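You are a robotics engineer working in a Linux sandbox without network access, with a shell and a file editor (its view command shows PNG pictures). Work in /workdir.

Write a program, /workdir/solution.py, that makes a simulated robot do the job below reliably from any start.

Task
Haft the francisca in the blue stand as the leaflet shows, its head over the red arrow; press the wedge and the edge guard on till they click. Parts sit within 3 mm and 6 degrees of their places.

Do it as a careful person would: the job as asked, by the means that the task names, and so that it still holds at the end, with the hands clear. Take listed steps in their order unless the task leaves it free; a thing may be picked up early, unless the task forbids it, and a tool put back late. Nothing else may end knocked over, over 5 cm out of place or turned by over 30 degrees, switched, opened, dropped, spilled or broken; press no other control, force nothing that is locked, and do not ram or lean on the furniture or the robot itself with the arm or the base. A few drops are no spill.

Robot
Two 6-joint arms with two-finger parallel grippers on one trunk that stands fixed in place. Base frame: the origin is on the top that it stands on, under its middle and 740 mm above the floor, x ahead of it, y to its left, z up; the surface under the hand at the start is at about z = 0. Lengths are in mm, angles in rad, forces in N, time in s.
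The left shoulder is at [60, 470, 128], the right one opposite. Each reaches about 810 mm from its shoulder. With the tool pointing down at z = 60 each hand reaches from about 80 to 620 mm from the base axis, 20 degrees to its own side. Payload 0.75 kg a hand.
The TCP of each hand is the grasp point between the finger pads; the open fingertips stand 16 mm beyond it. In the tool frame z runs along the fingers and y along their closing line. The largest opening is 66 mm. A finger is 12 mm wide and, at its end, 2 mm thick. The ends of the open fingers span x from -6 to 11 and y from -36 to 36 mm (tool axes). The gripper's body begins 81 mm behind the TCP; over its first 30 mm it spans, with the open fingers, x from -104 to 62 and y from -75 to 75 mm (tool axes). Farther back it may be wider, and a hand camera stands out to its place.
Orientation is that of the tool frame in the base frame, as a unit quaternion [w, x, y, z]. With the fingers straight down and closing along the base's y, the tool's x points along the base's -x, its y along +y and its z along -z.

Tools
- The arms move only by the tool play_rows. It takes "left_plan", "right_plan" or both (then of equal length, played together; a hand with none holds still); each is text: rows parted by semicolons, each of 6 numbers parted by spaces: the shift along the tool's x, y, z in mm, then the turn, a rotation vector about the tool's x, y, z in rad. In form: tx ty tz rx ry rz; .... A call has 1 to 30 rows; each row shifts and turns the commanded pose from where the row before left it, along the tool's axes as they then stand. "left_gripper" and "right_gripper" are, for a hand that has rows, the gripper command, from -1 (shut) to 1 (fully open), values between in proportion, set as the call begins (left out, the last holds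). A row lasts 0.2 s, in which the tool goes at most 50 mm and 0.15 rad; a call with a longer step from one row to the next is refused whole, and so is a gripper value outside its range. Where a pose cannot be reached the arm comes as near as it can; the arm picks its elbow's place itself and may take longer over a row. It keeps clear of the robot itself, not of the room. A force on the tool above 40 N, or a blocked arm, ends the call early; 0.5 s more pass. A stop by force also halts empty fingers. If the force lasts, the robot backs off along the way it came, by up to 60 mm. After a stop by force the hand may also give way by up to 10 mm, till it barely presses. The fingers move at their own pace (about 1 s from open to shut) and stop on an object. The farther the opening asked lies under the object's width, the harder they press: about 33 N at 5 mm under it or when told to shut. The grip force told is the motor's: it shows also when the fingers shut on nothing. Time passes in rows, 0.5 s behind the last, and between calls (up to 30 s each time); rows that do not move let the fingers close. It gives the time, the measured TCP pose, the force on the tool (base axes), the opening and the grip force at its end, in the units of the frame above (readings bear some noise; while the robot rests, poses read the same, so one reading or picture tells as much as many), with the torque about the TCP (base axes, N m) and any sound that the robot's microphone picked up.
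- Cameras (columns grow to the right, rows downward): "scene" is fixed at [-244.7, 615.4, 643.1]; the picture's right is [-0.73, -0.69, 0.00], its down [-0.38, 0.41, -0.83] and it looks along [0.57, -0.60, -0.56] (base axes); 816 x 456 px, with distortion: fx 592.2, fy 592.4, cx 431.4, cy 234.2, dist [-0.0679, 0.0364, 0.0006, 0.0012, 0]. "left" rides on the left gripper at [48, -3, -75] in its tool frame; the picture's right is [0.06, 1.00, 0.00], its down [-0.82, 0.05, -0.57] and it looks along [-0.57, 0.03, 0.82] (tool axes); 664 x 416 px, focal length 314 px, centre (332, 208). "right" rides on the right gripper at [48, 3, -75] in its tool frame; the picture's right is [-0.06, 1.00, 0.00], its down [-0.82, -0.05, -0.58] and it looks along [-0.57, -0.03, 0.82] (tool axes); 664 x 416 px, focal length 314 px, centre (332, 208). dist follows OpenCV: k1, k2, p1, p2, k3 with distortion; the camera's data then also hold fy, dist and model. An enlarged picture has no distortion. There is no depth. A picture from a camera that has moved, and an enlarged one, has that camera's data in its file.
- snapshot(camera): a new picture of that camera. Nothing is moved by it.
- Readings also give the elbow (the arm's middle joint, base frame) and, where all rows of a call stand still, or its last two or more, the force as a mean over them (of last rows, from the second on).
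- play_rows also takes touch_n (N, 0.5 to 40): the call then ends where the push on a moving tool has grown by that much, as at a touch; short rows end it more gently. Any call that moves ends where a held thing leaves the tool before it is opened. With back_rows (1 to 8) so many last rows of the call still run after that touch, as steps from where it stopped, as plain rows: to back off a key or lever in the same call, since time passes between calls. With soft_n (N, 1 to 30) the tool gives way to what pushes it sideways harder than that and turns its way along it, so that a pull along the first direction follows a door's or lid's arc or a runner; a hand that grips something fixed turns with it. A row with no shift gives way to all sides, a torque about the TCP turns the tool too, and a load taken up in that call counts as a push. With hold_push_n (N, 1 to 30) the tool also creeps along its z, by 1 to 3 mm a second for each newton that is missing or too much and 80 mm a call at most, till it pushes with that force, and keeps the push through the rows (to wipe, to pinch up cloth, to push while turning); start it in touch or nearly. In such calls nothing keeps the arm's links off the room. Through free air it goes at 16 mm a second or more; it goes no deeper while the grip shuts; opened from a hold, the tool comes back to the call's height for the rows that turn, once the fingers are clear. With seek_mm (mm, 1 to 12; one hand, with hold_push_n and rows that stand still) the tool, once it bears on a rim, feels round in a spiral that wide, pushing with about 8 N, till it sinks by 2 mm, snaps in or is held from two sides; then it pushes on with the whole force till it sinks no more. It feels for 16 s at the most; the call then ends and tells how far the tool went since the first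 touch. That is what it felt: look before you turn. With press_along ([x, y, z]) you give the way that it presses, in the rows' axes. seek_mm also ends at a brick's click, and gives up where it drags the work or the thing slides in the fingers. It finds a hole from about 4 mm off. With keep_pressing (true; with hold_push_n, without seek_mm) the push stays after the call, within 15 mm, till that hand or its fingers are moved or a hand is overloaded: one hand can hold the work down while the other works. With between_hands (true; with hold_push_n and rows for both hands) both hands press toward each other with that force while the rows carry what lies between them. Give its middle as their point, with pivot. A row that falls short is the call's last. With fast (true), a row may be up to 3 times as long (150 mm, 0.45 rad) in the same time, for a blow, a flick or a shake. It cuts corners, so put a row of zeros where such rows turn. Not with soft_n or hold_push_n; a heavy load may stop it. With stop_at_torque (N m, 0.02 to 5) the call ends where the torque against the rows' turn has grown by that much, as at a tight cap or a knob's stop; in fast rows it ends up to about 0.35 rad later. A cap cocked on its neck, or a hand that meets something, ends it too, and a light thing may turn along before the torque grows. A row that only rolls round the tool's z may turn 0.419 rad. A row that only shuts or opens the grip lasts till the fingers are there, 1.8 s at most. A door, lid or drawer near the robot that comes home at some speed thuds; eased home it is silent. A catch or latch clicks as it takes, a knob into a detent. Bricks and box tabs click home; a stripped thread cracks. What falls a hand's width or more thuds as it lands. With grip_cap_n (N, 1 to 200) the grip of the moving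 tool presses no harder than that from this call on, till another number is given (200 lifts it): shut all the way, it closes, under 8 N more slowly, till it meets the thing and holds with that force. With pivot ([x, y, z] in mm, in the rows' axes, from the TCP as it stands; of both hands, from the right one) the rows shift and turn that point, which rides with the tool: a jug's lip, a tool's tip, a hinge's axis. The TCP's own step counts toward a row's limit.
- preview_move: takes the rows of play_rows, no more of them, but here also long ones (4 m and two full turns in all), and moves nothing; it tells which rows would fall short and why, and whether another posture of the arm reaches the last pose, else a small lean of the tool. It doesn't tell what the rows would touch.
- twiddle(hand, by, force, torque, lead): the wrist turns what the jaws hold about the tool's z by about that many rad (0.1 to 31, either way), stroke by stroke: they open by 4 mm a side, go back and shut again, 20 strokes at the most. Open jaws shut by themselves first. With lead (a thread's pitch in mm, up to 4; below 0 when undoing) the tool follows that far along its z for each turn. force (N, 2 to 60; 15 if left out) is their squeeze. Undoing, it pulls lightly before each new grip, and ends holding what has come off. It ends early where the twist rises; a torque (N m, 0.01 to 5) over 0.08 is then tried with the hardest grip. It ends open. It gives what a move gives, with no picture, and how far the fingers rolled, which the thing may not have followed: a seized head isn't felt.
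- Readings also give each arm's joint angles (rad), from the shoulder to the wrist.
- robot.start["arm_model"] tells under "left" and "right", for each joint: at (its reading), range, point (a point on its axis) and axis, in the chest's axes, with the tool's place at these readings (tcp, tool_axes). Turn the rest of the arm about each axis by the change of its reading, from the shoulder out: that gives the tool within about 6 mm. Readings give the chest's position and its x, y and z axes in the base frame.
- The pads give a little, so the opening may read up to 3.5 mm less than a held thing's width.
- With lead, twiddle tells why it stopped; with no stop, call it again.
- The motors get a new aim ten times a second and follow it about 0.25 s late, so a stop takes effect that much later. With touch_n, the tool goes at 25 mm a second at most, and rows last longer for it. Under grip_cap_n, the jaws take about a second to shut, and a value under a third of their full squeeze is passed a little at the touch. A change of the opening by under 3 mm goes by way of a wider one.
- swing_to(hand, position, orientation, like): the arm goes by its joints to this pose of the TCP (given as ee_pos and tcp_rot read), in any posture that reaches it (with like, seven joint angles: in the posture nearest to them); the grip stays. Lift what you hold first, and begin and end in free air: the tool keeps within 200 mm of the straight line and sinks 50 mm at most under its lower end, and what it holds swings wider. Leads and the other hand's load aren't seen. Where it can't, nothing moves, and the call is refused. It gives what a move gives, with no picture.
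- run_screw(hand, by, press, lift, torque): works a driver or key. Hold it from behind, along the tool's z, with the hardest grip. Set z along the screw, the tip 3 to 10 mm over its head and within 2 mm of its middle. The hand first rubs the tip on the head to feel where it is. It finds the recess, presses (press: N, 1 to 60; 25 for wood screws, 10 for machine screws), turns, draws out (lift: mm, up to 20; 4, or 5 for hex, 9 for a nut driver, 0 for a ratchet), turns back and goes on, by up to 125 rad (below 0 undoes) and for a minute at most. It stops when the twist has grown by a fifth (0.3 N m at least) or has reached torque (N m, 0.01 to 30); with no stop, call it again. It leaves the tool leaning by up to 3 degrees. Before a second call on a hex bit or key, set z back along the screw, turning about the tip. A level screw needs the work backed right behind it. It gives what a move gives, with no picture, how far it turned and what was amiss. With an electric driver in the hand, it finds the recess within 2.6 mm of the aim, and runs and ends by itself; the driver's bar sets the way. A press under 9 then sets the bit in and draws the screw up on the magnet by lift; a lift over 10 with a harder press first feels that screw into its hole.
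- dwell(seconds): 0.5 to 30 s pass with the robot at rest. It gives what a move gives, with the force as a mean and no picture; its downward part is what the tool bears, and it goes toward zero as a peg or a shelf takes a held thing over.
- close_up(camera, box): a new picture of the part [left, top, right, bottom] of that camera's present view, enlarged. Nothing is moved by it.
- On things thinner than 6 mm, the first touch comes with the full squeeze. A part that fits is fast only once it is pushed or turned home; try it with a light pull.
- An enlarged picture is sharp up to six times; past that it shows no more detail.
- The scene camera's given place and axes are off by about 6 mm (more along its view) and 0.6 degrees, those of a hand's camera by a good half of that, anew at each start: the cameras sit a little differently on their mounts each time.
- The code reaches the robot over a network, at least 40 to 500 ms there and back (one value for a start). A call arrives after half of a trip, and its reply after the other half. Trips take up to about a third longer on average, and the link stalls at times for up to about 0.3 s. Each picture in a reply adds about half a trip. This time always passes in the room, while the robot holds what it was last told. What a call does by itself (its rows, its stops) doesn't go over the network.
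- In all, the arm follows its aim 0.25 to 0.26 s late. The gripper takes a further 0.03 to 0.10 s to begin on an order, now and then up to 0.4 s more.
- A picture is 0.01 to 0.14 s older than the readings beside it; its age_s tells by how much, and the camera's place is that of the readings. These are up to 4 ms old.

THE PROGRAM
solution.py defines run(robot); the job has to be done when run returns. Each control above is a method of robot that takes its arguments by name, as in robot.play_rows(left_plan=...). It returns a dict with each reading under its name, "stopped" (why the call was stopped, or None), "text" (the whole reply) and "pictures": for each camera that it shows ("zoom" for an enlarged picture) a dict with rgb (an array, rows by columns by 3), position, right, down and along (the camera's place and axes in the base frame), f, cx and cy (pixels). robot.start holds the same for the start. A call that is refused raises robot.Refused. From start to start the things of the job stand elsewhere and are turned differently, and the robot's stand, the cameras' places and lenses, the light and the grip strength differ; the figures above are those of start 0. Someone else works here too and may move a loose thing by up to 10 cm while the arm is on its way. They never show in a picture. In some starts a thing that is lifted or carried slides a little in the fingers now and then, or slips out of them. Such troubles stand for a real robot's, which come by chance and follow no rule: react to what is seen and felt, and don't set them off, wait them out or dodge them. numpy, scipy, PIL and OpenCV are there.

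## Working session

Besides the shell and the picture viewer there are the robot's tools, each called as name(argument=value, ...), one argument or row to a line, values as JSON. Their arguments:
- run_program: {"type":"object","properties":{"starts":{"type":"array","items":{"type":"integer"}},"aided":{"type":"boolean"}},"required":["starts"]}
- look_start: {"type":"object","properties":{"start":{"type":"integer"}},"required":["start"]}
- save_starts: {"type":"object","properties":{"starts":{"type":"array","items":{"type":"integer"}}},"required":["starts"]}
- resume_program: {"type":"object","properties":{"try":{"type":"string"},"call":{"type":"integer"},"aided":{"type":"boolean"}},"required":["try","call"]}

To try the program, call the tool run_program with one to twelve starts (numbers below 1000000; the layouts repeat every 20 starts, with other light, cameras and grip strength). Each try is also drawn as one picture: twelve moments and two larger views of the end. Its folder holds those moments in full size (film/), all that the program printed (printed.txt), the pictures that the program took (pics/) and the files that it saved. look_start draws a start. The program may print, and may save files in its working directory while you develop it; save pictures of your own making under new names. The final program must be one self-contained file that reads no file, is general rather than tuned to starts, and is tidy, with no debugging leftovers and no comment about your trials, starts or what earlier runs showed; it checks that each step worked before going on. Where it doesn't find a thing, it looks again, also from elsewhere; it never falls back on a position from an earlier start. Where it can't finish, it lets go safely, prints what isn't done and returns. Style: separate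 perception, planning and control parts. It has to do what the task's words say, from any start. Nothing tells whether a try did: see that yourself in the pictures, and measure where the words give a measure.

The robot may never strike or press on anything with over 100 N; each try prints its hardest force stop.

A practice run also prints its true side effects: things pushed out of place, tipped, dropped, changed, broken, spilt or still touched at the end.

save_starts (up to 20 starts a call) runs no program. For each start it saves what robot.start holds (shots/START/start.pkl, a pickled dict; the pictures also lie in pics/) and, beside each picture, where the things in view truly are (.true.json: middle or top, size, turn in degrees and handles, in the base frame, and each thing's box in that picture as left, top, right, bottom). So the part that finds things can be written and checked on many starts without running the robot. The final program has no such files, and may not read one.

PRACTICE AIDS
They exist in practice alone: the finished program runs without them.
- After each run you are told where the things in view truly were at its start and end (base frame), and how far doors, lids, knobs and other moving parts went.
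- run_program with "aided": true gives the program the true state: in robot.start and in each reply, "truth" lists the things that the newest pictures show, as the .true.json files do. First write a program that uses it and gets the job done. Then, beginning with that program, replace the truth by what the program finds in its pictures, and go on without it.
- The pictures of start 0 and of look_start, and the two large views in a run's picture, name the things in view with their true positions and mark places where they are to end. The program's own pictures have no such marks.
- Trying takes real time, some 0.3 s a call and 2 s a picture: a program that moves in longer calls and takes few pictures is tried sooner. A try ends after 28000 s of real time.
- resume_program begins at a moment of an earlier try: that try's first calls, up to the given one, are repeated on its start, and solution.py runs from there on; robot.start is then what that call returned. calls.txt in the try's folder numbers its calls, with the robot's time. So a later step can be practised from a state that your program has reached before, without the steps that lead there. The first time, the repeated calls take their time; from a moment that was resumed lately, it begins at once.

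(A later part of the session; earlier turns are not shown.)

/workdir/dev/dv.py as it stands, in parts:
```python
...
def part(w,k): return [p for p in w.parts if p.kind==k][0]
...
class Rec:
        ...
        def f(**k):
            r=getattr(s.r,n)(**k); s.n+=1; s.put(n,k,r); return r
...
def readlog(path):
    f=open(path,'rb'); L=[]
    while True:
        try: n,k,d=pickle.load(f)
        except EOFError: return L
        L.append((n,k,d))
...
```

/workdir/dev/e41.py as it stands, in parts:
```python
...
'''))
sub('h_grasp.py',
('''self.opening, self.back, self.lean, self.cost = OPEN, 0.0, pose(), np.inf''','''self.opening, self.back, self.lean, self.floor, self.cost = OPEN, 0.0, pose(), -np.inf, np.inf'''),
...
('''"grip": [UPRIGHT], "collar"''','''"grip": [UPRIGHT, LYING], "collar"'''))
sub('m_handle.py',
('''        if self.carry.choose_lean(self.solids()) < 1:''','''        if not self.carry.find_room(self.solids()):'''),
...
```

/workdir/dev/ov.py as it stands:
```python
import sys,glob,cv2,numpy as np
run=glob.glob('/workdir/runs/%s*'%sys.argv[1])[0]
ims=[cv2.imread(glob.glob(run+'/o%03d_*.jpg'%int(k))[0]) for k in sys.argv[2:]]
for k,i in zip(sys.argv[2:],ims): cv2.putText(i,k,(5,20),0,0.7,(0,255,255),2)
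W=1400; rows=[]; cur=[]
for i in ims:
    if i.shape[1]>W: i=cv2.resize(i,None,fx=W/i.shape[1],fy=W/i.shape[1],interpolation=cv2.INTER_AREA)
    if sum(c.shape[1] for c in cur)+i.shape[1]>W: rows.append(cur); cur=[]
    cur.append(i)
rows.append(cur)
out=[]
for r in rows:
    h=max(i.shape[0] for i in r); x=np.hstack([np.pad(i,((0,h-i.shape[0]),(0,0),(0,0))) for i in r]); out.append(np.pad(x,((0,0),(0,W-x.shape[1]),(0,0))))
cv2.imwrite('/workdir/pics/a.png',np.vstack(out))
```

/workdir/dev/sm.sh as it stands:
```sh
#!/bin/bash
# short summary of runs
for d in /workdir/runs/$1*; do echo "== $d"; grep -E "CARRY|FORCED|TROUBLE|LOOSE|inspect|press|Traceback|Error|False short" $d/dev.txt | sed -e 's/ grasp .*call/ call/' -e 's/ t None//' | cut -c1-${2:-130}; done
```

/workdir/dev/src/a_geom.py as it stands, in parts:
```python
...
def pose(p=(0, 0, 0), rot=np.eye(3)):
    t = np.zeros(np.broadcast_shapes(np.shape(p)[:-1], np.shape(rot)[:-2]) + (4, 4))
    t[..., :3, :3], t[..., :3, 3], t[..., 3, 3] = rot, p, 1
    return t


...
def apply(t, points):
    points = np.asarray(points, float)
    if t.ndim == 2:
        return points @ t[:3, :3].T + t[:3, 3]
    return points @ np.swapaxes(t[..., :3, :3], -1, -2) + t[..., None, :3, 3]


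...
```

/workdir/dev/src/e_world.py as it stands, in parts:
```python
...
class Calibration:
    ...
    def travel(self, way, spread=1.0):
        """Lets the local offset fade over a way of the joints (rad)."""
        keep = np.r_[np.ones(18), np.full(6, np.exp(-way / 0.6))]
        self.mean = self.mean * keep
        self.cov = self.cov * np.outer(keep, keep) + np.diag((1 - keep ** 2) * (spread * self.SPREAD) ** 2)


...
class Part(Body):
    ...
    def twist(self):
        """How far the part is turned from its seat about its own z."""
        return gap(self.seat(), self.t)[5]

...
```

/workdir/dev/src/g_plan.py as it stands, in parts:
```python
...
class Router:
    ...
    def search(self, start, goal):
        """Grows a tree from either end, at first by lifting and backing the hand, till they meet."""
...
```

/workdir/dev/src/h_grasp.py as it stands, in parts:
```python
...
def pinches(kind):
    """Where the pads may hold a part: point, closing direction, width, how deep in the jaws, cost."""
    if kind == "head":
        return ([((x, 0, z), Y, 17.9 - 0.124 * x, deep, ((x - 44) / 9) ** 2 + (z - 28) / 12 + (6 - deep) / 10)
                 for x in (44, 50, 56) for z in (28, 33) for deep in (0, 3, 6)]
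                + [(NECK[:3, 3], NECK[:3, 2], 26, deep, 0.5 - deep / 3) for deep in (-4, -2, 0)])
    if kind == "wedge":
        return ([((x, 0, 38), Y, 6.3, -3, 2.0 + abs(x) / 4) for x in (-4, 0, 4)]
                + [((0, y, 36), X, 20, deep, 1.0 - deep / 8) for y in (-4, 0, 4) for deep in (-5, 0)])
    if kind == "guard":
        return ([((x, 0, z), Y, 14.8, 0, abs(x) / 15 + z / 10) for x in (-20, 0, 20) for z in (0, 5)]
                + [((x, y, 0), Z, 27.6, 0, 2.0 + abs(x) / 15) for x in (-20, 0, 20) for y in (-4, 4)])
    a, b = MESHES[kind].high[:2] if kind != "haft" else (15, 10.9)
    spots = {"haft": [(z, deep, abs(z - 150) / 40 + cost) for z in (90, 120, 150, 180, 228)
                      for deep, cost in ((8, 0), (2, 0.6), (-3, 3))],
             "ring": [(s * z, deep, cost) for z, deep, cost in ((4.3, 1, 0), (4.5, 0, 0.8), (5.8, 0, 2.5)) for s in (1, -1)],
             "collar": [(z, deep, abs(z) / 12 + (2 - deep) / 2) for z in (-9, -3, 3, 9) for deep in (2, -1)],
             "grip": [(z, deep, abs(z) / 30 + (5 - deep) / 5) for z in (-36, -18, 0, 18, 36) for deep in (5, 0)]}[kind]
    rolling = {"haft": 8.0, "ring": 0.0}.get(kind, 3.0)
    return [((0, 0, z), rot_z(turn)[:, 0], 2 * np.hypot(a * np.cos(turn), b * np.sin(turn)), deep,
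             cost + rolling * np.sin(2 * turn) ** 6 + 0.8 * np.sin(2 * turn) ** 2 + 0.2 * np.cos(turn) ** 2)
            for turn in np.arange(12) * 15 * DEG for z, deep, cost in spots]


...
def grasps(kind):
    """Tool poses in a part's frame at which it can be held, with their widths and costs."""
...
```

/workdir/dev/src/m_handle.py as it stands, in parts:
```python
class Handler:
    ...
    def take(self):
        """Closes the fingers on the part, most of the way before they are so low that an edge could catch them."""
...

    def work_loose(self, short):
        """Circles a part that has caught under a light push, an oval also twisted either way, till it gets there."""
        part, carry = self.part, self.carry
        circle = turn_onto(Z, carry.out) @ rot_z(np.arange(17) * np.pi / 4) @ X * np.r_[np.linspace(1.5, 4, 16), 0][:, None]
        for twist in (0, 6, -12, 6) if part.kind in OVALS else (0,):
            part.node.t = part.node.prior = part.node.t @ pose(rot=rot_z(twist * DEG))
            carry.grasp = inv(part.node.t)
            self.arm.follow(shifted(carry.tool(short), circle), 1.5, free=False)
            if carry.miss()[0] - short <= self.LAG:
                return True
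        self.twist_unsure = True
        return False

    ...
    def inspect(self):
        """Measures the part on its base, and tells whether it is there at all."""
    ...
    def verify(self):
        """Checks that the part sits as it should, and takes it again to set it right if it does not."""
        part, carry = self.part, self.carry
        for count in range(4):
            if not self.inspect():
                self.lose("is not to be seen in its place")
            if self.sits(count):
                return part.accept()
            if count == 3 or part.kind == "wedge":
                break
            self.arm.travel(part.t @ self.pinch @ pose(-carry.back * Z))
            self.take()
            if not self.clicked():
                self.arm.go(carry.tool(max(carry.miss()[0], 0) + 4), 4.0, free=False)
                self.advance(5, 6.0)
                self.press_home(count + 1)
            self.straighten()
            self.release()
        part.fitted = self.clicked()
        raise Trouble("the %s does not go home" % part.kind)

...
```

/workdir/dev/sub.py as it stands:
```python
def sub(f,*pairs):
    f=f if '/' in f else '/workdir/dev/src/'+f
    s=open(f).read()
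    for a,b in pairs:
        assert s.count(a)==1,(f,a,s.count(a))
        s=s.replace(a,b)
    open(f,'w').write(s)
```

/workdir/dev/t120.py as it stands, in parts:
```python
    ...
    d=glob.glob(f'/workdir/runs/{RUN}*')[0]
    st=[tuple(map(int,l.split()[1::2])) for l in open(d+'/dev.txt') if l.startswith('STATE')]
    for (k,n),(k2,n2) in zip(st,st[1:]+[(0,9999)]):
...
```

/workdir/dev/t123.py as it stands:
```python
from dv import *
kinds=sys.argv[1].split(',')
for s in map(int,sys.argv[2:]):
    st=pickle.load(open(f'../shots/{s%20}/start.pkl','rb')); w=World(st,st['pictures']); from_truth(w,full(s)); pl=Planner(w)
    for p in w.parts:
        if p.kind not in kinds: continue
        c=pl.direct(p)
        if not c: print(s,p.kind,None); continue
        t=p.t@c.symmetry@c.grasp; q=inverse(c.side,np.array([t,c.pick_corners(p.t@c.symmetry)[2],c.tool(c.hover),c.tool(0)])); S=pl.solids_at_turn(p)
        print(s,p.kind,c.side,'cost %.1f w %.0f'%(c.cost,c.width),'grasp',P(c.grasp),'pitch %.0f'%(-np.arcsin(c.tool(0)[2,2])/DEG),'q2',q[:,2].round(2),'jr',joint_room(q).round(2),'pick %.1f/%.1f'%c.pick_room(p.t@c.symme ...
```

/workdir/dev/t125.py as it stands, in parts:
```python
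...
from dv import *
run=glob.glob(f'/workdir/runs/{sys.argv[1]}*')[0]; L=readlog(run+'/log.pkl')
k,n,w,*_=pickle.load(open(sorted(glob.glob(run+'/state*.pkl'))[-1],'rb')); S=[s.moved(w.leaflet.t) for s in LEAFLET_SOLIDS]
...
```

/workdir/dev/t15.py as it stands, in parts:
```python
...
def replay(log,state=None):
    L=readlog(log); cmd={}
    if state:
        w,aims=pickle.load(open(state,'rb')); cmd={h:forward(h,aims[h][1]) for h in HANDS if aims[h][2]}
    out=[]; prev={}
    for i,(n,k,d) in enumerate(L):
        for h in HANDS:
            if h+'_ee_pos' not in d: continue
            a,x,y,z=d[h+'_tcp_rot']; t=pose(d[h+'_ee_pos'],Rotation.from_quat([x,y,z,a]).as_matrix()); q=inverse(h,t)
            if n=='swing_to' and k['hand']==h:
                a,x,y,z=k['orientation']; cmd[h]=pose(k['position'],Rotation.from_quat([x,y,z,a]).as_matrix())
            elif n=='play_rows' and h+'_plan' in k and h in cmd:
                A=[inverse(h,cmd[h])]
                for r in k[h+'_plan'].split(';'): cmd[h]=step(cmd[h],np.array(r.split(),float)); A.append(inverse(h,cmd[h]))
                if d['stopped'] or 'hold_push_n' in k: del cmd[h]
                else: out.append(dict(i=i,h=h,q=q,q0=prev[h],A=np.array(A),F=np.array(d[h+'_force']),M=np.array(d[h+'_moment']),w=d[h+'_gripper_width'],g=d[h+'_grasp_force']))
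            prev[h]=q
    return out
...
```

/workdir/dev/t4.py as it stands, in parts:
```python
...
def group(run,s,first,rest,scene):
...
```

```bash
cd /workdir/dev; cat > t126.py <<'EOF'
"""head swivel at the lift against grip force"""
from dv import *
import re
for run in sorted(glob.glob('/workdir/runs/0[45]*')):
    if not os.path.exists(run+'/dev.txt'): continue
    T=open(run+'/dev.txt').read(); m=re.search(r'CARRY head (\w+) cost (\S+) spot None w (\d+).*grasp (\[.*\]) call (\d+)',T)
    if not m: continue
    rest=T[m.end():]; rest=rest[:rest.find('CARRY')]; tk=re.search(r'take (\[.*\]) width (\S+)',rest); h=re.findall(r'hold \d* \S+ \[(.*?)\]',rest)
    if not tk: continue
    n=int(m.group(5)); f=[]
    for i,l in enumerate(readlog(run+'/log.pkl')[n:n+16]) if 'STATE 1 ' in T else []:
        d=l[2]
        if d and 'right_grasp_force' in d: f.append(d[m.group(1)+'_grasp_force'])
    print(run[14:],m.group(1)[0],m.group(4),'take',tk.group(1),'w',tk.group(2),'F',max(f,default=0),'swivels',[float(x.split()[4]) for x in h][:4])
EOF
python t126.py; grep -n "def head_mesh" -A26 src/c_models.py; grep -n "NECK\|^PAD\|PAD," src/a_geom.py src/c_models.py; python ov.py 056_start275 48 49 59 60
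```

```text
32:def head_mesh():
33-    sections = []
34-    for x, low, high in ((17, 2.9, 34.5), (36, 11.4, 36.3), (55, 15.3, 43.5), (75, 14.3, 55.4),
35-                         (96, 6.8, 69.8), (116.5, -2.2, 80.2)):
36-        xs = np.array([116.5, 120.1, 121.4, 120.1, 116.5]) if x > 100 else np.full(5, x)
37-        zs, half = np.linspace(low, high, 5), 7.9 - 0.062 * (xs - 17)
38-        sections.append(np.vstack([np.c_[xs, -half, zs], np.c_[xs, half, zs][::-1]]))
39-    eye = turned_shell([(19.7, 13.7, 0), (19.7, 13.7, 37.6), (14, 9.8, 37.6), (14, 9.8, 0)], STEEL, True)
40-    return Mesh(eye, box(-23, -17, -7.9, 7.9, 1.8, 36, STEEL), loft(sections, STEEL))
41-
42-
43-def tube_mesh(a, b, inner_a, inner_b, length, paint, slack=0.2):
44-    profile = [(a, b, -length / 2), (a, b, length / 2), (inner_a, inner_b, length / 2), (inner_a, inner_b, -length / 2)]
45-    return Mesh(turned_shell(profile, paint, True, n=36), slack=slack)
46-
47-
48-def slab(x0, x1, y0, y1, z):
49-    return np.array([(x0, y0, z), (x1, y0, z), (x1, y1, z), (x0, y1, z)], float)
50-
51-
52-def guard_mesh():
53-    channel = [(44.6, 4.1, 7), (44.6, 4.1, -13.4), (49.2, 7.35, -13.4), (49.2, 7.35, 7), (48, 7.35, 7.3)]
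54-    spine = [(45.8 + 2.2 * np.cos(a), 5.15 + 2.2 * np.cos(a), 11.3 + 2.2 * np.sin(a)) for a in np.arange(5) * np.pi / 8]
55-    return Mesh(loft([slab(-a, a, -b, b, z) for a, b, z in channel + spine], RED))
56-
57-
58-def finger_mesh(side, sections):
src/c_models.py:124:NECK = pose((37, 0, 24.3), rot_y(-15 * DEG))
src/c_models.py:130:    "head": [Solid(-23, 19.7, -13.7, 13.7, 0, 37.6, 12), Solid(-20, 21, -7, 7, -14.3, 14.3, place=NECK),
src/c_models.py:184:PAD = np.array([3.5, 0.0, 8.0])Traceback (most recent call last):
  File "/workdir/dev/t126.py", line 11, in <module>
    for i,l in enumerate(readlog(run+'/log.pkl')[n:n+16]) if 'STATE 1 ' in T else []:
                         ~~~~~~~^^^^^^^^^^^^^^^^
  File "/workdir/dev/dv.py", line 27, in readlog
    f=open(path,'rb'); L=[]
FileNotFoundError: [Errno 2] No such file or directory: '/workdir/runs/040_start94/log.pkl'
```

View /workdir/pics/a.png

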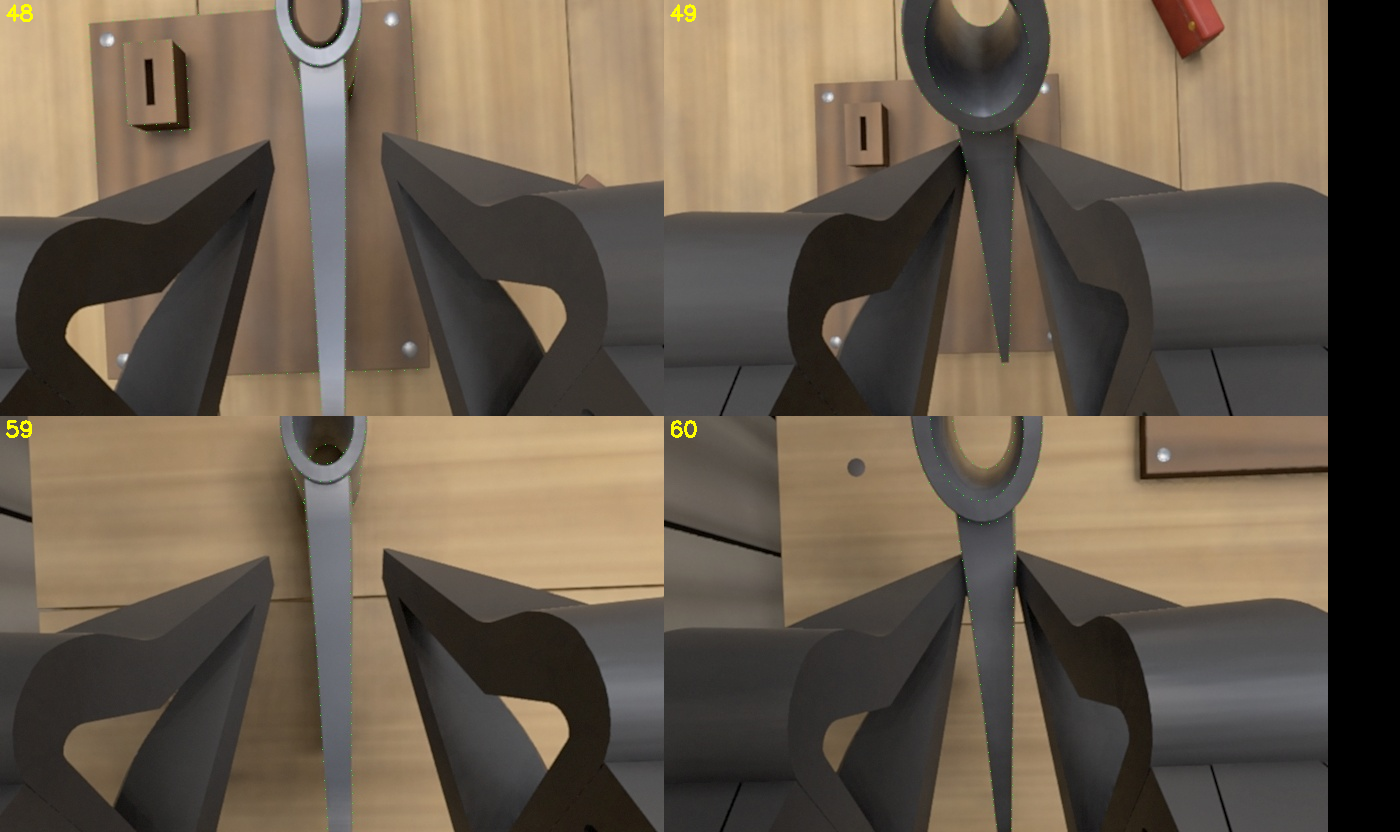

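```bash
cd /workdir/dev; sed -i "s/if 'STATE 1 ' in T else/if 'STATE 1 ' in T and os.path.exists(run+'\/log.pkl') else/" t126.py; python t126.py
```

```text
040_start94 r [54.   0.  27.6] take [ 0.5 -0.4  1.1 -0.2  0.  -0.5] w 14.7 F 0 swivels [-0.9]
041_start91 r [56.   0.  29.1] take [-0.7  0.9 -1.5  0.   0.3  0.1] w 14.3 F 0 swivels [0.4, -2.2]
041_start92 r [48.   0.  28.5] take [ 0.2  0.7  0.4 -0.3 -0.1 -0.1] w 14.9 F 0 swivels [-1.2]
041_start98 r [54.   0.  27.6] take [ 0.2  0.1  0.8 -0.  -0.  -0.1] w 14.9 F 0 swivels [-0.7]
043_start109 r [48.   0.  28.5] take [-0.9  0.4  0.3  0.2 -0.1 -0.3] w 14.9 F 0 swivels [-1.5, 1.5]
043_start111 r [54.   0.  27.6] take [ 0.8  0.6  0.8 -0.2 -0.1 -0.2] w 14.4 F 0 swivels [0.4, -0.9]
043_start115 r [54.   0.  27.6] take [-0.8 -0.8  0.6 -0.1 -0.1 -0.1] w 14.8 F 0 swivels [-0.9, 1.8, 0.4]
043_start118 r [54.   0.  27.6] take [-0.2  1.3 -0.2 -0.2  0.2 -0.1] w 14.7 F 0 swivels [-0.2, -0.1]
043_start119 r [56.1  0.  27.9] take [ 0.1  1.2 -6.9  0.1  0.2 -0. ] w 14.3 F 0 swivels []
043_start122 r [54.   0.  27.6] take [ 0.   0.2  0.1 -0.3  0.  -0. ] w 14.6 F 0 swivels [1.2, -1.5, 0.2]
043_start127 r [40.9  0.  30.6] take [ 0.4  0.3  0.5  0.1  0.2 -0. ] w 14.9 F 0 swivels [-1.6, 1.1, 0.1]
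044_start112 r [48.   0.  28.5] take [ 0.5 -1.6  0.8  0.1 -0.2 -0.4] w 14.8 F 0 swivels [-0.3]
044_start119 r [63.1  0.  33.1] take [-0.1  0.7  0.3 -0.3  0.2  0. ] w 12.6 F 0 swivels []
044_start131 r [63.1  0.  33.1] take [ 0.3 -0.7 -0.3  0.1  0.1  0.1] w 13.4 F 0 swivels [-6.9, 5.2, -0.5]
044_start135 r [60.2  0.  32.5] take [-0.6 -0.8  0.6  0.1 -0.2 -0. ] w 13.7 F 0 swivels [45.7, -41.6, -45.9, -47.5]
044_start138 r [54.   0.  28.5] take [ 0.4  0.5  0.9 -0.   0.  -0.3] w 14.6 F 0 swivels [-2.1]
044_start147 r [40.9  0.  30.6] take [-0.5  1.   0.4 -0.1  0.1 -0. ] w 14.8 F 0 swivels [-0.2, -0.8, 0.8]
045_start143 r [48.   0.  28.5] take [ 1.2  0.6  0.2 -0.2  0.2 -0.5] w 15.2 F 0 swivels [-0.2, 0.2]
045_start145 r [54.   0.  27.6] take [-0.1  1.4 -0.9  0.1 -0.   0.3] w 14.6 F 0 swivels [-0.6, 1.4, -0.0]
045_start151 r [52.1  0.  36.2] take [-1.2 -0.2 -4.6  0.   0.3  0.3] w 14.5 F 0 swivels [-0.3, -0.6]
045_start154 r [48.   0.  32.6] take [-0.5  1.1  0.3  0.1 -0.1  0.2] w 15.2 F 0 swivels [-1.0, 0.2]
045_start155 r [48.   0.  32.6] take [-0.5  0.7  0.6 -0.1 -0.1  0. ] w 15.1 F 0 swivels [0.9, -1.2]
045_start157 r [54.   0.  27.6] take [-0.5 -0.8  0.5  0.2 -0.1 -0.4] w 14.6 F 0 swivels [0.1, -0.5]
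045_start158 r [48.   0.  32.6] take [-0.2 -0.5 -0.5 -0.3  0.2  0.1] w 14.9 F 0 swivels [1.2, -1.3, -0.1]
045_start159 r [52.1  0.  36.2] take [-0.6 -1.2 -4.4  0.6  0.1  0.2] w 14.3 F 0 swivels [1.1, -0.7]
046_start154 r [48.   0.  32.6] take [-0.2  0.3  0.8 -0.1  0.2 -0.2] w 15.2 F 0 swivels [-1.4, 0.4, 0.2, -0.1]
047_start140 r [48.   0.  28.5] take [ 0.8 -0.2  0.9  0.2  0.  -0. ] w 14.9 F 0 swivels [-0.5, 1.6, 14.9, 0.6]
047_start141 r [54.   0.  27.6] take [-0.4 -0.4  0.4 -0.3 -0.   0.2] w 15.1 F 0 swivels [-0.3, -0.2, 11.9, -0.7]
047_start153 r [48.   0.  28.5] take [ 0.7 -0.6  0.3  0.1  0.  -0.1] w 14.9 F 0 swivels [-1.3, 0.6, 11.0, -3.7]
049_start228 r [40.9  0.  30.6] take [-1.   0.7  0.7 -0.  -0.6 -0.1] w 14.8 F 33.5 swivels [-1.3, -0.3, 0.1, -0.5]
049_start230 r [40.9  0.  30.6] take [-0.9 -0.   1.6  0.1  0.1 -0.5] w 15.0 F 30.1 swivels [-1.5, 3.6, 0.3, 0.1]
049_start232 r [48.   0.  28.5] take [ 0.2 -0.1  1.  -0.3 -0.1 -0.4] w 15.3 F 24.1 swivels [-2.1, 1.5, -0.2, -0.1]
049_start234 r [48.   0.  32.6] take [-1.   0.6  0.7 -0.2  0.1 -0. ] w 15.3 F 23.6 swivels [0.1, -0.1, -0.1, 0.1]
049_start235 r [48.   0.  32.6] take [1.2 0.7 0.7 0.  0.1 0. ] w 15.3 F 33.6 swivels [0.2, -0.4, 1.2, 0.9]
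049_start236 r [40.9  0.  30.6] take [ 0.2  1.   1.1 -0.3 -0.  -0.2] w 14.9 F 28.2 swivels [2.1, -0.8, -0.3, -0.3]
050_start227 r [40.9  0.  30.6] take [-0.9  0.7  0.5 -0.1  0.2 -0.3] w 14.5 F 0 swivels [-0.0, -0.8, -0.1, -0.2]
051_start209 r [48.   0.  28.5] take [ 0.5  0.1  0.2 -0.3 -0.   0.1] w 15.2 F 0 swivels [-1.3, 0.9, 0.1, 0.0]
052_start240 r [48.   0.  28.5] take [-0.2 -0.4  0.4  0.1  0.1 -0. ] w 14.9 F 22.2 swivels [-1.2, 0.1, 0.1, -0.1]
052_start243 r [48.   0.  28.5] take [-0.1 -0.3  0.7 -0.2 -0.1  0.1] w 14.8 F 33.3 swivels [-1.3, 1.2, -0.0, -0.3]
052_start244 r [48.   0.  28.5] take [-0.8  0.4  0.2 -0.1 -0.1  0.4] w 14.8 F 33.4 swivels [-2.4, 2.0, -0.0, -0.1]
052_start246 r [48.   0.  28.5] take [ 0.8 -0.5 -0.1  0.1  0.   0.1] w 15.3 F 29.8 swivels [-1.7, 1.7, -0.1, -0.2]
052_start247 r [40.9  0.  30.6] take [-0.  -0.1  0.4  0.2 -0.1 -0.1] w 14.2 F 33.5 swivels [-1.0, -0.7, 0.3, -0.4]
052_start248 r [40.9  0.  30.6] take [-0.1  0.8 -0.6  0.1 -0.2 -0. ] w 14.5 F 33.4 swivels [-1.0, -0.4, 0.1, 0.1]
052_start249 r [48.   0.  28.5] take [ 0.3 -0.4  0.7  0.2 -0.1 -0.1] w 15.1 F 26.1 swivels [-0.9, 1.1, -0.1, -0.2]
052_start250 r [40.9  0.  30.6] take [-0.5  0.4  0.   0.  -0.1  0.1] w 14.9 F 24.5 swivels [-1.2, -0.3, -0.3, -0.7]
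052_start251 r [54.   0.  27.6] take [ 4.5  2.  -2.4 -0.5  0.4 -0.3] w 14.9 F 33.4 swivels [-0.9, 2.2]
055_start241 r [54.   0.  27.6] take [ 0.1 -0.3  0.4 -0.1 -0.   0.1] w 14.5 F 26.4 swivels [-0.7, -0.1, -0.3, -0.2]
055_start242 r [52.1  0.  36.2] take [-0.6  0.2 -3.   0.2 -0.  -1.1] w 14.8 F 32.7 swivels [-1.5, -1.1, -0.6, -0.0]
055_start245 r [54.   0.  27.6] take [-0.3 -0.1  0.5  0.3  0.  -0.2] w 14.6 F 33.3 swivels [-0.6, -0.3, -0.1, -0.1]
055_start252 r [48.   0.  28.5] take [ 1.   0.6  0.4 -0.2  0.1 -0.2] w 14.9 F 32.5 swivels [-2.5, 2.2, 1.5, -0.1]
055_start253 r [48.   0.  28.5] take [ 0.2 -0.5  1.1  0.1 -0.2 -0.3] w 14.8 F 30.5 swivels [-0.5, 1.0, -0.9, -0.2]
055_start258 r [48.   0.  32.6] take [ 0.5  0.3  0.1 -0.2  0.  -0. ] w 15.2 F 27.5 swivels [-0.1, 0.2, 0.5, 0.8]
055_start259 r [52.1  0.  36.2] take [-3.1  0.3 -3.7  0.1 -0.1  0.6] w 14.3 F 32.9 swivels [0.7, -0.7, -0.4, -0.3]
056_start257 r [54.   0.  27.6] take [ 0.5  1.  -1.  -0.3  0.1  0.1] w 14.6 F 33.6 swivels [-0.6, -0.3, 0.1, -0.2]
056_start261 r [54.   0.  27.6] take [ 0.7  0.7 -0.8 -0.  -0.2 -0. ] w 14.4 F 32.8 swivels [1.5, -1.4, -0.2, -0.2]
056_start262 r [52.1  0.  36.2] take [ 2.6  1.2 -0.6 -0.2  0.4 -0.1] w 14.6 F 32.7 swivels [0.6, -0.1, -0.1, -0.1]
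056_start271 r [52.1  0.  36.2] take [-1.   1.  -5.5  0.1  0.1 -0. ] w 14.4 F 33.0 swivels [0.6, -0.8, 0.1, 0.7]
056_start274 r [48.   0.  32.6] take [-0.9 -0.6  1.4  0.2  0.2 -0. ] w 15.0 F 22.3 swivels [1.2, -0.5, -0.0, 0.0]
056_start275 r [48.   0.  32.6] take [ 0.2  0.4  0.3 -0.   0.2 -0.5] w 15.2 F 24.2 swivels [58.5, 20.4, 2.5]
056_start276 r [40.9  0.  30.6] take [-0.8 -0.5  0.4  0.1 -0.1 -0.6] w 14.7 F 33.6 swivels [-0.7, -1.0, -0.5, -0.1]
056_start279 r [52.1  0.  36.2] take [-0.7  1.  -4.5 -0.2  0.6  0.1] w 14.8 F 33.3 swivels [0.7, -1.4, -0.2, -0.8]
```

```bash
cd /workdir/dev; for r in 044_start135 044_start131 044_start119; do sed -n '/CARRY head/,$p' /workdir/runs/$r/dev.txt | grep -v "travel\|blind\|locate" | cut -c1-150 | head -22; echo; done; cat > t127.py <<'EOF'
from dv import *
T,W,C=grasps('head')
for g in ([48,0,32.6],[48,0,28.5],[54,0,27.6],[52.1,0,36.2],[40.9,0,30.6],[47.1,0,30.6],[55.9,0,34.5]):
    for i in np.nonzero(np.linalg.norm(T[:,:3,3]-g,axis=1)<0.15)[0]:
        t=T[i]; print(g,'cost %.2f'%C[i],'z',t[:3,2].round(2),'x',t[:3,0].round(2),'pad',apply(t,PAD).round(1),'tip corners',apply(t,np.array([(-1,0,16),(8.8,0,16)]))[:,[0,2]].round(1).tolist(),'at z=0',apply(t,np.array([(-5.8,0,0),(12.2,0,0)]))[:,[0,2]].round(1).tolist())
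EOF
python t127.py; grep -n "def slips" -A12 src/f_find.py
```

```text
CARRY head right cost 4.1 spot None w 11 open 33 back 50 grasp [60.2  0.  32.5] call 339 t None
   fit 51 head [0.46] E[-0.2  1.1  1.7] y-1 t1/91 L 0.56 arm 1.4/0.1
   fit 52 head [0.48] E[-0.3 -4.4  2.3] y-1 t2/91 L 0.59 arm 0.7/0.2
  take [-0.6 -0.8  0.6  0.1 -0.2 -0. ] width 13.7
   hold 53 0.56 [-7.7  1.7 47.3 -3.8 45.7 -2.1] 13.7 E[-0.9 -9.2  4.3] y54 t44/90
   hold  0.3 [ 39.    0.9 -29.3   0.6 -41.6  -0.5] 13.6 E[-2.2 -7.9  1.6] y-10 t40/48
   fit 54 head [0.34 0.39 0.58] E[-0.1 -2.1 -0.6] y-10 t44/48 haft [0.64 0.66 0.54] E[ 1.1 -0.7 -0.4] y-1 t1/1 L 0.47 arm 4.5/0.5 3.7/0.6
  measure gate 50.7 short 45.3 off 46.0 turn 42.9 lean 0
   hold  0.42 [ 32.9   2.5 -28.8  -2.5 -45.9  -5.7] 13.6 E[ 1.1 -2.3 -0.9] y-8 t45/46
   fit 55 head [0.25 0.42 0.31] E[-0.6 -1.7 -0.6] y-5 t45/46 haft [0.   0.65 0.58] E[ 1.  -0.8 -0.3] y-1 t1/1 L 0.40 arm 0.3/0.1 1.2/3.9
  measure gate 50.7 short 54.0 off 38.7 turn 44.7 lean 0
   hold  0.43 [ 33.8   4.7 -27.1   2.9 -47.5  -5.2] 13.6 E[-0.7 -3.1 -1.7] y-14 t46/45
   fit 56 head [0.25 0.52 0.36] E[ 0.6 -2.6 -1.2] y-7 t46/45 haft [0.   0.65 0.6 ] E[ 0.9 -0.5 -0.3] y-1 t1/1 L 0.49 arm 0.7/0.4 1.5/0.8
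  !! TROUBLE the head does not lie in the fingers as it should call 368
  !! TROUBLE there is no spot for the head call 370
  !! TROUBLE there is no spot for the head call 371
  press 3 short 256.3 off 0.4 turn 1.1 [-0.5 -3.2  3.9] []
STATE 9 call 377
  identify 4 [344.  38.  21.] 2 False
  identify 4 [324.  39.  36.] 2 False
  identify 4 [362.  26.   6.] 2 False
  identify 4 [264.  30.   6.] 2 False

CARRY head right cost 3.3 spot None w 11 open 33 back 50 grasp [63.1  0.  33.1] call 373 t None
   fit 59 head [0.5] E[-0.6 -1.5  1.8] y-1 t1/91 L 0.63 arm 1.0/0.2
   fit 60 head [0.48] E[-0.5 -2.9  1.8] y-1 t1/91 L 0.61 arm 0.7/0.1
  take [ 0.3 -0.7 -0.3  0.1  0.1  0.1] width 13.4
   hold 61 0.5 [  4.6   2.2 -11.7  -0.3  -6.9  -1.9] 13.0 E[-0.4 -2.5 -3. ] y-88 t8/90
   hold  0.51 [-3.3  6.1  9.1  0.4  5.2 -2.8] 13.0 E[ 2.5 -0.9 -0.3] y-2 t6/97
   fit 62 head [0.44 0.45 0.57] E[-0.2 -2.1 -1. ] y1 t6/97 haft [0.   0.59 0.62] E[ 0.2 -1.6 -1.7] y-1 t0/0 L 0.63 arm 4.5/0.3 0.8/1.2
  measure gate 50.7 short 76.4 off 4.9 turn 5.8 lean 0
   hold  0.52 [-1.5  0.3 -0.3 -0.2 -0.5 -0.1] 13.0 E[ 0.7 -1.8 -1. ] y17 t0/91
   fit 63 head [0.39 0.5  0.56] E[-1.3 -1.7 -0.8] y17 t1/91 haft [0.  0.6 0.6] E[-0.8 -1.3 -0.8] y-1 t0/0 L 0.61 arm 0.6/0.1 1.9/1.3
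  measure gate 50.7 short 73.1 off 1.0 turn 1.2 lean 0
  aligned 9 short 58.6 off 0.8 turn 0.4
  advance 38.7 True short 38.9 off 0.7 turn 0.4 [ 0.4  1.3 -0.1]
  advance 7 True short 7.6 off 0.7 turn 0.6 [1.7 0.9 0.7]
  press 2 short 0.7 off 0.8 turn 0.8 [1.5 0.9 2.1] []
   fit 64 head [0.51 0.47 0.64] E[-1.3 -2.4 -0.7] y-7 t2/93 haft [0.24 0.57 0.62] E[-0.7 -1.6  0. ] y-1 t1/1 L 0.72 arm 2.4/0.2 3.3/0.1
  inspect True short -0.1 off 0.1 turn 1.4 twists [-0.9 -4.  -1.6  0.1 -0.6  0.5]
STATE 15 call 408
  !! TROUBLE the right arm was stopped: stopped in row 5 (right hand): the force on the tool passed its limit at 45 N (the readings are from after the
STATE 16 call 410
  !! TROUBLE the right arm was stopped: stopped in row 4 (right hand): the force on the tool passed its limit at 48 N (the readings are from after the
STATE 17 call 412

CARRY head right cost 2.8 spot None w 11 open 33 back 50 grasp [63.1  0.  33.1] call 272 t None
   fit 42 head [0.4] E[-0.1 -2.2  5.9] y-1 t7/91 L 0.46 arm 0.4/0.4
   fit 43 head [0.44] E[ 0.2 -5.   5.2] y-1 t6/91 L 0.50 arm 0.4/0.0
   fit 44 head [0.59] E[-0.7 -6.2 -2.3] y-1 t3/91 L 0.58 arm 1.2/0.1
  take [-0.1  0.7  0.3 -0.3  0.2  0. ] width 12.6
  !! TROUBLE the right arm was stopped: stopped in row 17 (right hand): the held thing left the tool; the commanded pose is now the measured one call 
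  !! TROUBLE the head has slipped out of the fingers call 287
STATE 8 call 289
 found 
    guard [ 117.7 -139.8   49. ] E[-1.3  0.2 -0. ] y-71 t90/90 stand [363.8  81.3   0. ] call 293
CARRY head right cost 4.7 spot None w 11 open 33 back 50 grasp [63.1  0.  33.1] call 293 t None
   fit 45 head [0.5] E[ 0.1 -9.4 -5. ] y-18 t6/91 L 0.50 arm 1.0/0.3
   fit 46 head [0.36] E[-0.7  6.3  4.2] y-16 t6/91 L 0.38 arm 0.6/0.1
  !! TROUBLE the head is not where it was thought to be call 296
STATE 9 call 296
  !! TROUBLE the right arm was stopped: stopped in row 4 (right hand): the arm was blocked (upper arm on something outside); the commanded pose is now
STATE 10 call 298
 found 
    guard [ 117.7 -139.8   49. ] E[-1.3  0.2 -0. ] y-71 t90/90 stand [363.8  81.3   0. ] call 302
CARRY head right cost 6.3 spot None w 11 open 33 back 50 grasp [63.1  0.  33.1] call 302 t None
   fit 47 head [0.47] E[-0.5 -4.2 -3.1] y17 t3/91 L 0.50 arm 0.2/0.3
   fit 48 head [0.42] E[-0.8 -3.5  6.1] y17 t8/91 L 0.48 arm 0.2/0.0

[48, 0, 32.6] cost 0.42 z [-0.57  0.   -0.82] x [-0.82  0.    0.57] pad [40.6  0.  28.1] tip corners [[39.7, 19.0], [31.6, 24.6]] at z=0 [[52.8, 29.3], [38.0, 39.6]]
[48, 0, 32.6] cost 5.30 z [-0.37  0.    0.93] x [-0.93  0.   -0.37] pad [41.8  0.  38.6] tip corners [[42.9, 47.7], [33.8, 44.0]] at z=0 [[53.4, 34.6], [36.7, 27.9]]
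[48, 0, 28.5] cost 0.00 z [-0.37  0.   -0.93] x [-0.93  0.    0.37] pad [41.8  0.  22.4] tip corners [[42.9, 13.3], [33.8, 17.0]] at z=0 [[53.4, 26.4], [36.7, 33.1]]
[48, 0, 28.5] cost 4.56 z [-0.57  0.    0.82] x [-0.82  0.   -0.57] pad [40.6  0.  32.9] tip corners [[39.7, 42.0], [31.6, 36.4]] at z=0 [[52.8, 31.7], [38.0, 21.4]]
[54, 0, 27.6] cost 0.44 z [-0.57  0.   -0.82] x [-0.82  0.    0.57] pad [46.6  0.  23.1] tip corners [[45.7, 14.0], [37.6, 19.6]] at z=0 [[58.8, 24.3], [44.0, 34.6]]
[54, 0, 27.6] cost 5.33 z [-0.37  0.    0.93] x [-0.93  0.   -0.37] pad [47.8  0.  33.6] tip corners [[48.9, 42.7], [39.8, 39.0]] at z=0 [[59.4, 29.6], [42.7, 22.9]]
[52.1, 0, 36.2] cost 1.02 z [-0.71  0.   -0.71] x [-0.71  0.    0.71] pad [44.  0. 33.] tip corners [[41.5, 24.2], [34.6, 31.1]] at z=0 [[56.2, 32.1], [43.5, 44.8]]
[40.9, 0, 30.6] cost 0.00 z [-0.17  0.   -0.98] x [ 0.98  0.   -0.17] pad [43.   0.  22.1] tip corners [[37.1, 15.0], [46.8, 13.3]] at z=0 [[35.2, 31.6], [52.9, 28.5]]
[47.1, 0, 30.6] cost 0.00 z [ 0.17  0.   -0.98] x [-0.98  0.   -0.17] pad [45.   0.  22.1] tip corners [[50.9, 15.0], [41.2, 13.3]] at z=0 [[52.8, 31.6], [35.1, 28.5]]
[55.9, 0, 34.5] cost 1.92 z [-0.91  0.   -0.41] x [ 0.41  0.   -0.91] pad [50.  0. 28.] tip corners [[40.9, 28.9], [44.8, 19.9]] at z=0 [[53.5, 39.7], [60.8, 23.3]]
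433:def slips(part, tool):
434-    """The poses into which a part may have slid or turned between the pads."""
435-    pad, gripped = apply(tool, PAD), tool @ part.node.prior
436-    lengthwise = (18, -18, 28, -28) if part.kind == "haft" and part.failed_picks else ()
437-    return ([shifted(turned(gripped, tool[:3, 1] * angle * DEG, pad), tool[:3, :3] @ [x, 0, z])
438-             for angle in (0, 12, -12, 25, -25, 40, -40) for x in (0, 8, -8) for z in (0, 8, -8)]
439-            + [gripped @ pose(slide * Z) for slide in lengthwise])
440-
441-
442-def misfits(part):
443-    """The poses that a part may have on its base: caught on the way in, or the guard swung with the head."""
444-    if part.kind == "guard":
445-        return [part.base.t @ pose(rot=rot_z(a * DEG)) @ part.home for a in (0, 2, -2, 4, -4, 6, -6, 9, -9)]
```

```bash
cd /workdir/dev; sed -n '/call 212/,/CARRY collar/p' /workdir/runs/056_start275/dev.txt | grep -v "travel\|blind\|locate" | cut -c1-170
```

```text
STATE 5 call 212
CARRY ring left cost 4.3 spot None w 34 open 56 back 50 grasp [-2.5 -2.5 11.3] call 212 t None
   fit 29 ring [0.76] E[ 8.4 -1.5  0.6] y-2 t1/0 L 1.07 arm 2.2/0.2
   fit 30 ring [0.7] E[ 9.4 -2.4  0.4] y-2 t0/0 L 0.97 arm 0.8/0.1
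   fit 31 ring [0.69] E[ 9.4 -2.8  0.4] y-2 t1/0 L 0.96 arm 0.4/0.2
  take [ 0.1 -0.4  0.3  0.  -0.  -0.4] width 31.4
   hold 32 0.95 [ 0.6  2.3 -0.5  1.1 -1.5 -0. ] 31.4 E[ 7.  -1.3 -0.5] y-8 t1/0
   hold  0.88 [-0.6 -1.2  0.1 -1.   0.5  3.5] 31.4 E[ 3.4 -6.4 -0.2] y-4 t1/1
   fit 33 ring [0.57 0.69 0.  ] E[ 1.8 -6.6  0.3] y-3 t1/1 haft [0.58 0.58 0.65] E[ 3.1 -5.4  0.7] y-1 t0/0 L 0.91 arm 1.5/0.1 1.3/0.2
  measure gate 140.0 short 153.6 off 1.4 turn 4.9 lean 0
   hold  0.84 [ 0.5  0.5 -0.3  0.3  0.3 -0.6] 31.3 E[ 1.7 -7.3  0.4] y-4 t1/1
   fit 34 ring [0.55 0.59 0.  ] E[ 1.8 -7.5  0.3] y-6 t1/1 haft [0.5  0.57 0.69] E[ 3.  -5.5  0.7] y-1 t0/0 L 0.84 arm 0.3/0.1 0.2/0.0
  measure gate 140.0 short 153.6 off 1.0 turn 2.5 lean 0
  aligned 10 short 144.3 off 0.4 turn 0.3
  advance 128.0 True short 127.3 off 0.1 turn 0.2 [ 0.2 -0.3  3.2]
  advance 85.5 True short 83.2 off 0.6 turn 0.4 [-0.6  2.8  0.5]
   hold  0.87 [-0.7 -0.6  0.1 -0.7  1.   2.6] 31.3 E[ 3.  -6.9  0.4] y-3 t1/1
   fit 35 ring [0.57 0.61 0.32] E[ 3.6 -5.6  0.2] y-4 t2/1 haft [0.68 0.63 0.67] E[ 3.3 -4.7  0.6] y-1 t0/0 L 0.86 arm 1.4/0.2 1.5/0.2
  measure gate 63.5 short 76.6 off 1.0 turn 2.3 lean 0
  aligned 5 short 72.5 off 0.3 turn 0.2
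  advance 51.5 True short 50.7 off 0.5 turn 0.4 [-1.1 -1.2  3.5]
  advance 7 True short 5.5 off 0.6 turn 0.4 [ 0.2 -0.8  3.8]
  press 2 short -0.1 off 1.1 turn 0.7 [-0.7 -0.2  7.8] []
   fit 36 ring [0.51 0.69 0.59] E[ 3.5 -5.   0.2] y0 t2/0 haft [0.82 0.61 0.44] E[ 3.7 -4.6 -0.1] y-1 t0/0 L 0.91 arm 1.0/0.2 0.8/0.1
  inspect True short 0.3 off 0.2 turn 6.0 twists [-0.1  2.1 -0.4  5.6]
  take [ 0.6 -0.3  0.5 -2.  -0.1 -1.9] width 31.7
  advance 5 True short 5.3 off 0.3 turn 0.2 [-0.7  0.8 -5.1]
  press 3 short -0.2 off 1.7 turn 1.3 [-1.2  2.8 11.2] []
   fit 37 ring [0.53 0.71 0.44] E[ 3.8 -5.   0.4] y1 t2/0 haft [0.83 0.61 0.56] E[ 3.8 -4.6  0.2] y-2 t0/0 L 0.93 arm 1.5/0.2 0.6/0.1
  inspect True short 0.2 off 0.3 turn 5.9 twists [ 0.3  2.1 -0.1  5.6]
  take [-0.1  1.6 -0.4 -0.3  0.2 -0. ] width 32.0
  advance 5 True short 4.9 off 0.2 turn 0.4 [-0.2  0.3 -3.5]
  press 4 short -0.5 off 3.6 turn 1.7 [-3.1  1.2 13.2] []
   fit 38 ring [0.48 0.67 0.73] E[ 3.5 -5.   0.5] y-0 t2/0 haft [0.76 0.64 0.5 ] E[ 3.7 -4.7  0. ] y-2 t0/0 L 0.90 arm 0.3/0.1 0.4/0.0
  inspect True short 0.5 off 0.2 turn 6.6 twists [-0.3  2.1 -0.2  6.4]
  take [-1.   0.1  0.4  0.1 -0.1 -0.5] width 32.0
  advance 5 True short 4.3 off 0.3 turn 0.4 [-1.3 -1.2 -6.2]
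  press 5 short -0.7 off 4.2 turn 2.3 [-4.   5.7 16.3] []
   fit 39 ring [0.44 0.69 0.68] E[ 3.6 -5.   0.7] y0 t2/0 haft [0.75 0.63 0.44] E[ 3.8 -4.6 -0.1] y-1 t0/0 L 0.88 arm 0.3/0.2 0.4/0.0
  inspect True short 0.8 off 0.3 turn 5.9 twists [-0.2  2.1 -0.1  5.5]
STATE 6 call 311
CARRY collar left cost 1.3 spot None w 25 open 47 back 50 grasp [ 1.  -0.   9.9] call 311 t None
```

```bash
cd /workdir/dev; python t123.py head 0 1 2 3 4 7 14 15 18 19; python - <<'EOF'
from sub import sub
sub('h_grasp.py',
("""        return ([((x, 0, z), Y, 17.9 - 0.124 * x, deep, ((x - 44) / 9) ** 2 + (z - 28) / 12 + (6 - deep) / 10)
                 for x in (44, 50, 56) for z in (28, 33) for deep in (0, 3, 6)]
                + [(NECK[:3, 3], NECK[:3, 2], 26, deep, 0.5 - deep / 3) for deep in (-4, -2, 0)])
""","""        # The tapered blade hangs from the pads' edge nearest the eye, which should be over its centre of mass.
        return ([((x, 0, z), Y, 19.9 - 0.124 * x, deep, ((x - 53) / 7) ** 2 + (z - 28) / 12 + (6 - deep) / 10)
                 for x in (45, 52, 57) for z in (28, 33) for deep in (0, 3, 6)]
                + [(NECK[:3, 3], NECK[:3, 2], 26, deep, 0.5 - deep / 3) for deep in (-4, -2, 0)])
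"""))
sub('m_handle.py',
("""        for twist in (0, 6, -12, 6) if part.kind in OVALS else (0,):
            part.node.t = part.node.prior = part.node.t @ pose(rot=rot_z(twist * DEG))
            carry.grasp = inv(part.node.t)
""","""        for twist in (0, 6, -12, 6) if part.kind in OVALS else (0,):
            self.suppose_roll(twist * DEG)
"""),
("""    def work_loose(self, short):
""","""    def suppose_roll(self, angle):
        \"\"\"Takes an oval to have rolled by this angle between the pads.\"\"\"
        node = self.part.node
        node.t = node.prior = node.t @ pose(rot=rot_z(angle))
        self.carry.grasp = inv(node.t)

    def work_loose(self, short):
"""),
("""        part, carry = self.part, self.carry
        for count in range(4):
            if not self.inspect():""","""        part, carry, roll = self.part, self.carry, 0.0
        for count in range(4):
            if not self.inspect():"""),
("""                break
            self.arm.travel(part.t @ self.pinch @ pose(-carry.back * Z))
            self.take()
""","""                break
            if count and part.kind in OVALS:
                roll = np.clip(roll + 0.8 * part.twist(), -8 * DEG, 8 * DEG)
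            self.arm.travel(part.t @ self.pinch @ pose(-carry.back * Z))
            self.take()
            self.suppose_roll(roll)
"""))
EOF
echo; python t123.py head 0 1 2 3 4 7 14 15 18 19; ./sm.sh 056_start276 150 | grep -B3 -A6 TROUBLE; ./sm.sh 056_start279 150 | grep -B3 -A6 TROUBLE
```

```text
0 head right cost 0.4 w 12 grasp [48.   0.  28.5] pitch 68 q2 [2.22 2.09 0.92 1.31] jr [0.61 0.81 0.32 0.39] pick 30.0/0.4 place 30.0/0.0
1 head right cost 1.0 w 12 grasp [54.   0.  27.6] pitch 55 q2 [2.06 1.95 0.8  1.2 ] jr [0.64 0.81 0.25 0.53] pick 30.0/0.6 place 30.0/0.0
2 head right cost 1.4 w 12 grasp [52.1  0.  36.2] pitch 45 q2 [2.23 2.13 0.97 1.31] jr [0.57 0.7  0.35 0.51] pick 30.0/0.4 place 30.0/0.0
3 head right cost 0.5 w 12 grasp [48.   0.  28.5] pitch 68 q2 [2.39 2.25 1.1  1.44] jr [0.51 0.65 0.23 0.29] pick 30.0/0.4 place 30.0/0.1
4 head right cost 0.7 w 12 grasp [48.   0.  28.5] pitch 68 q2 [2.32 2.19 0.82 1.23] jr [0.51 0.71 0.16 0.22] pick 30.0/0.4 place 30.0/0.4
7 head right cost 0.4 w 12 grasp [40.9  0.  30.6] pitch 80 q2 [2.45 2.29 0.9  1.3 ] jr [0.45 0.61 0.25 0.56] pick 30.0/0.4 place 30.0/0.0
14 head right cost 0.8 w 12 grasp [48.   0.  32.6] pitch 55 q2 [2.08 1.97 1.   1.35] jr [0.71 0.89 0.45 0.61] pick 30.0/0.4 place 30.0/0.0
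15 head right cost 1.1 w 12 grasp [48.   0.  32.6] pitch 55 q2 [2.33 2.21 0.86 1.25] jr [0.44 0.63 0.17 0.26] pick 21.4/0.4 place 30.0/0.3
18 head right cost 0.8 w 12 grasp [48.   0.  32.6] pitch 55 q2 [2.23 2.12 0.97 1.33] jr [0.58 0.77 0.33 0.44] pick 30.0/0.4 place 30.0/0.0
19 head right cost 2.2 w 12 grasp [52.1  0.  36.2] pitch 45 q2 [2.05 1.95 0.72 1.13] jr [0.63 0.76 0.17 0.56] pick 30.0/0.4 place 30.0/0.8

0 head right cost 0.2 w 13 grasp [56.   0.  28.5] pitch 68 q2 [2.22 2.1  0.96 1.34] jr [0.62 0.8  0.33 0.4 ] pick 30.0/0.1 place 30.0/0.0
1 head right cost 0.2 w 13 grasp [56.   0.  27.6] pitch 55 q2 [2.06 1.96 0.81 1.21] jr [0.64 0.81 0.26 0.53] pick 30.0/0.1 place 30.0/0.0
2 head right cost 0.8 w 13 grasp [56.   0.  27.6] pitch 55 q2 [2.19 2.08 0.74 1.16] jr [0.51 0.68 0.19 0.37] pick 30.0/0.1 place 30.0/0.6
3 head right cost 0.2 w 13 grasp [56.   0.  27.6] pitch 55 q2 [2.45 2.33 1.39 1.68] jr [0.45 0.57 0.36 0.47] pick 30.0/0.1 place 30.0/0.0
4 head right cost 0.2 w 13 grasp [56.   0.  27.6] pitch 55 q2 [2.42 2.3  1.2  1.51] jr [0.48 0.6  0.27 0.37] pick 30.0/0.1 place 30.0/0.0
7 head right cost 0.2 w 13 grasp [48.9  0.  30.6] pitch 80 q2 [2.46 2.3  0.95 1.34] jr [0.44 0.59 0.26 0.57] pick 30.0/0.1 place 30.0/0.0
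14 head right cost 0.2 w 13 grasp [56.   0.  27.6] pitch 55 q2 [2.09 1.98 1.06 1.39] jr [0.71 0.89 0.5  0.64] pick 30.0/0.1 place 30.0/0.0
15 head right cost 0.4 w 13 grasp [56.   0.  27.6] pitch 55 q2 [2.35 2.23 0.95 1.3 ] jr [0.44 0.63 0.19 0.28] pick 22.2/0.1 place 30.0/0.2
18 head right cost 0.2 w 13 grasp [56.   0.  27.6] pitch 55 q2 [2.25 2.13 1.04 1.38] jr [0.58 0.77 0.35 0.47] pick 30.0/0.1 place 30.0/0.0
19 head right cost 1.5 w 13 grasp [57.4  0.  32. ] pitch 24 q2 [2.13 2.08 1.27 1.51] jr [0.42 0.66 0.6  0.48] pick 26.1/0.3 place 30.0/0.0
  inspect True short 0.2 off 0.9 turn 2.6 twists [ 1.6 -2.4  0.7  2. ]
CARRY collar right cost 2.2 spot None w 33 open 55 back 50 call 270
CARRY collar right cost 4.8 spot None w 33 open 44 back 50 call 279
  !! TROUBLE the right arm was stopped: stopped in row 8 (right hand): the held thing left the tool; the commanded pose is now the measured one call 2
  !! TROUBLE the collar has slipped out of the fingers call 291
CARRY collar right cost 4.0 spot None w 33 open 55 back 50 call 300
CARRY collar right cost 5.2 spot None w 33 open 44 back 50 call 303
CARRY collar right cost 5.5 spot [ 380.  -300.    12.6] w 28 open 50 back 50 call 307
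  press 2 short 0.6 off 1.9 turn 0.7 [-0.8 -2.  12. ] []
CARRY collar right cost 4.0 spot None w 33 open 55 back 28 call 329
CARRY collar right cost 3.2 spot None w 33 open 55 back 50 call 332
== /workdir/runs/056_start279
  !! TROUBLE the right arm finds no clear way call 30
CARRY haft left cost 0.8 spot None w 30 open 52 back 50 call 46
  press 3 short -1.2 off 3.1 turn 1.1 [-2.4  4.9 10.3] []
  inspect True short -0.1 off 0.4 turn 0.2 twists [0.2]
CARRY ring left cost 4.1 spot None w 37 open 59 back 50 call 80
  press 2 short 0.5 off 1.7 turn 2.4 [-2.3  0.3  8.2] []
  inspect True short 0.1 off 1.1 turn 2.9 twists [0.3 2.1]
--
CARRY wedge right cost 3.2 spot None w 20 open 42 back 50 call 332
  press 3 short -0.1 off 0.9 turn 0.9 [ 2.3 12.8  7.9] ['snap']
  inspect True short -0.5 off 0.1 turn 0.4 twists [ 0.5  2.1  1.8 -3.7 -0.3 -0.2  0.4]
  !! TROUBLE no hand can take the guard from where it lies call 364
CARRY guard right cost 4.0 spot [ 160.  -140.    49.2] w 28 open 39 back 50 call 372
  press 2 short -0.8 off 0.4 turn 0.6 [-2.1 -1.  11.5] ['snap']
CARRY guard right cost 0.6 spot None w 15 open 37 back 50 call 391
  press 3 short -5.3 off 1.9 turn 0.3 [ -8.7 -10.9  -2.3] ['snap', 'snap']
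  inspect True short 0.7 off 1.4 turn 1.6 twists [ 1.   2.1  1.7 -3.2 -0.5 -1.3  0.4 -1.2]
```

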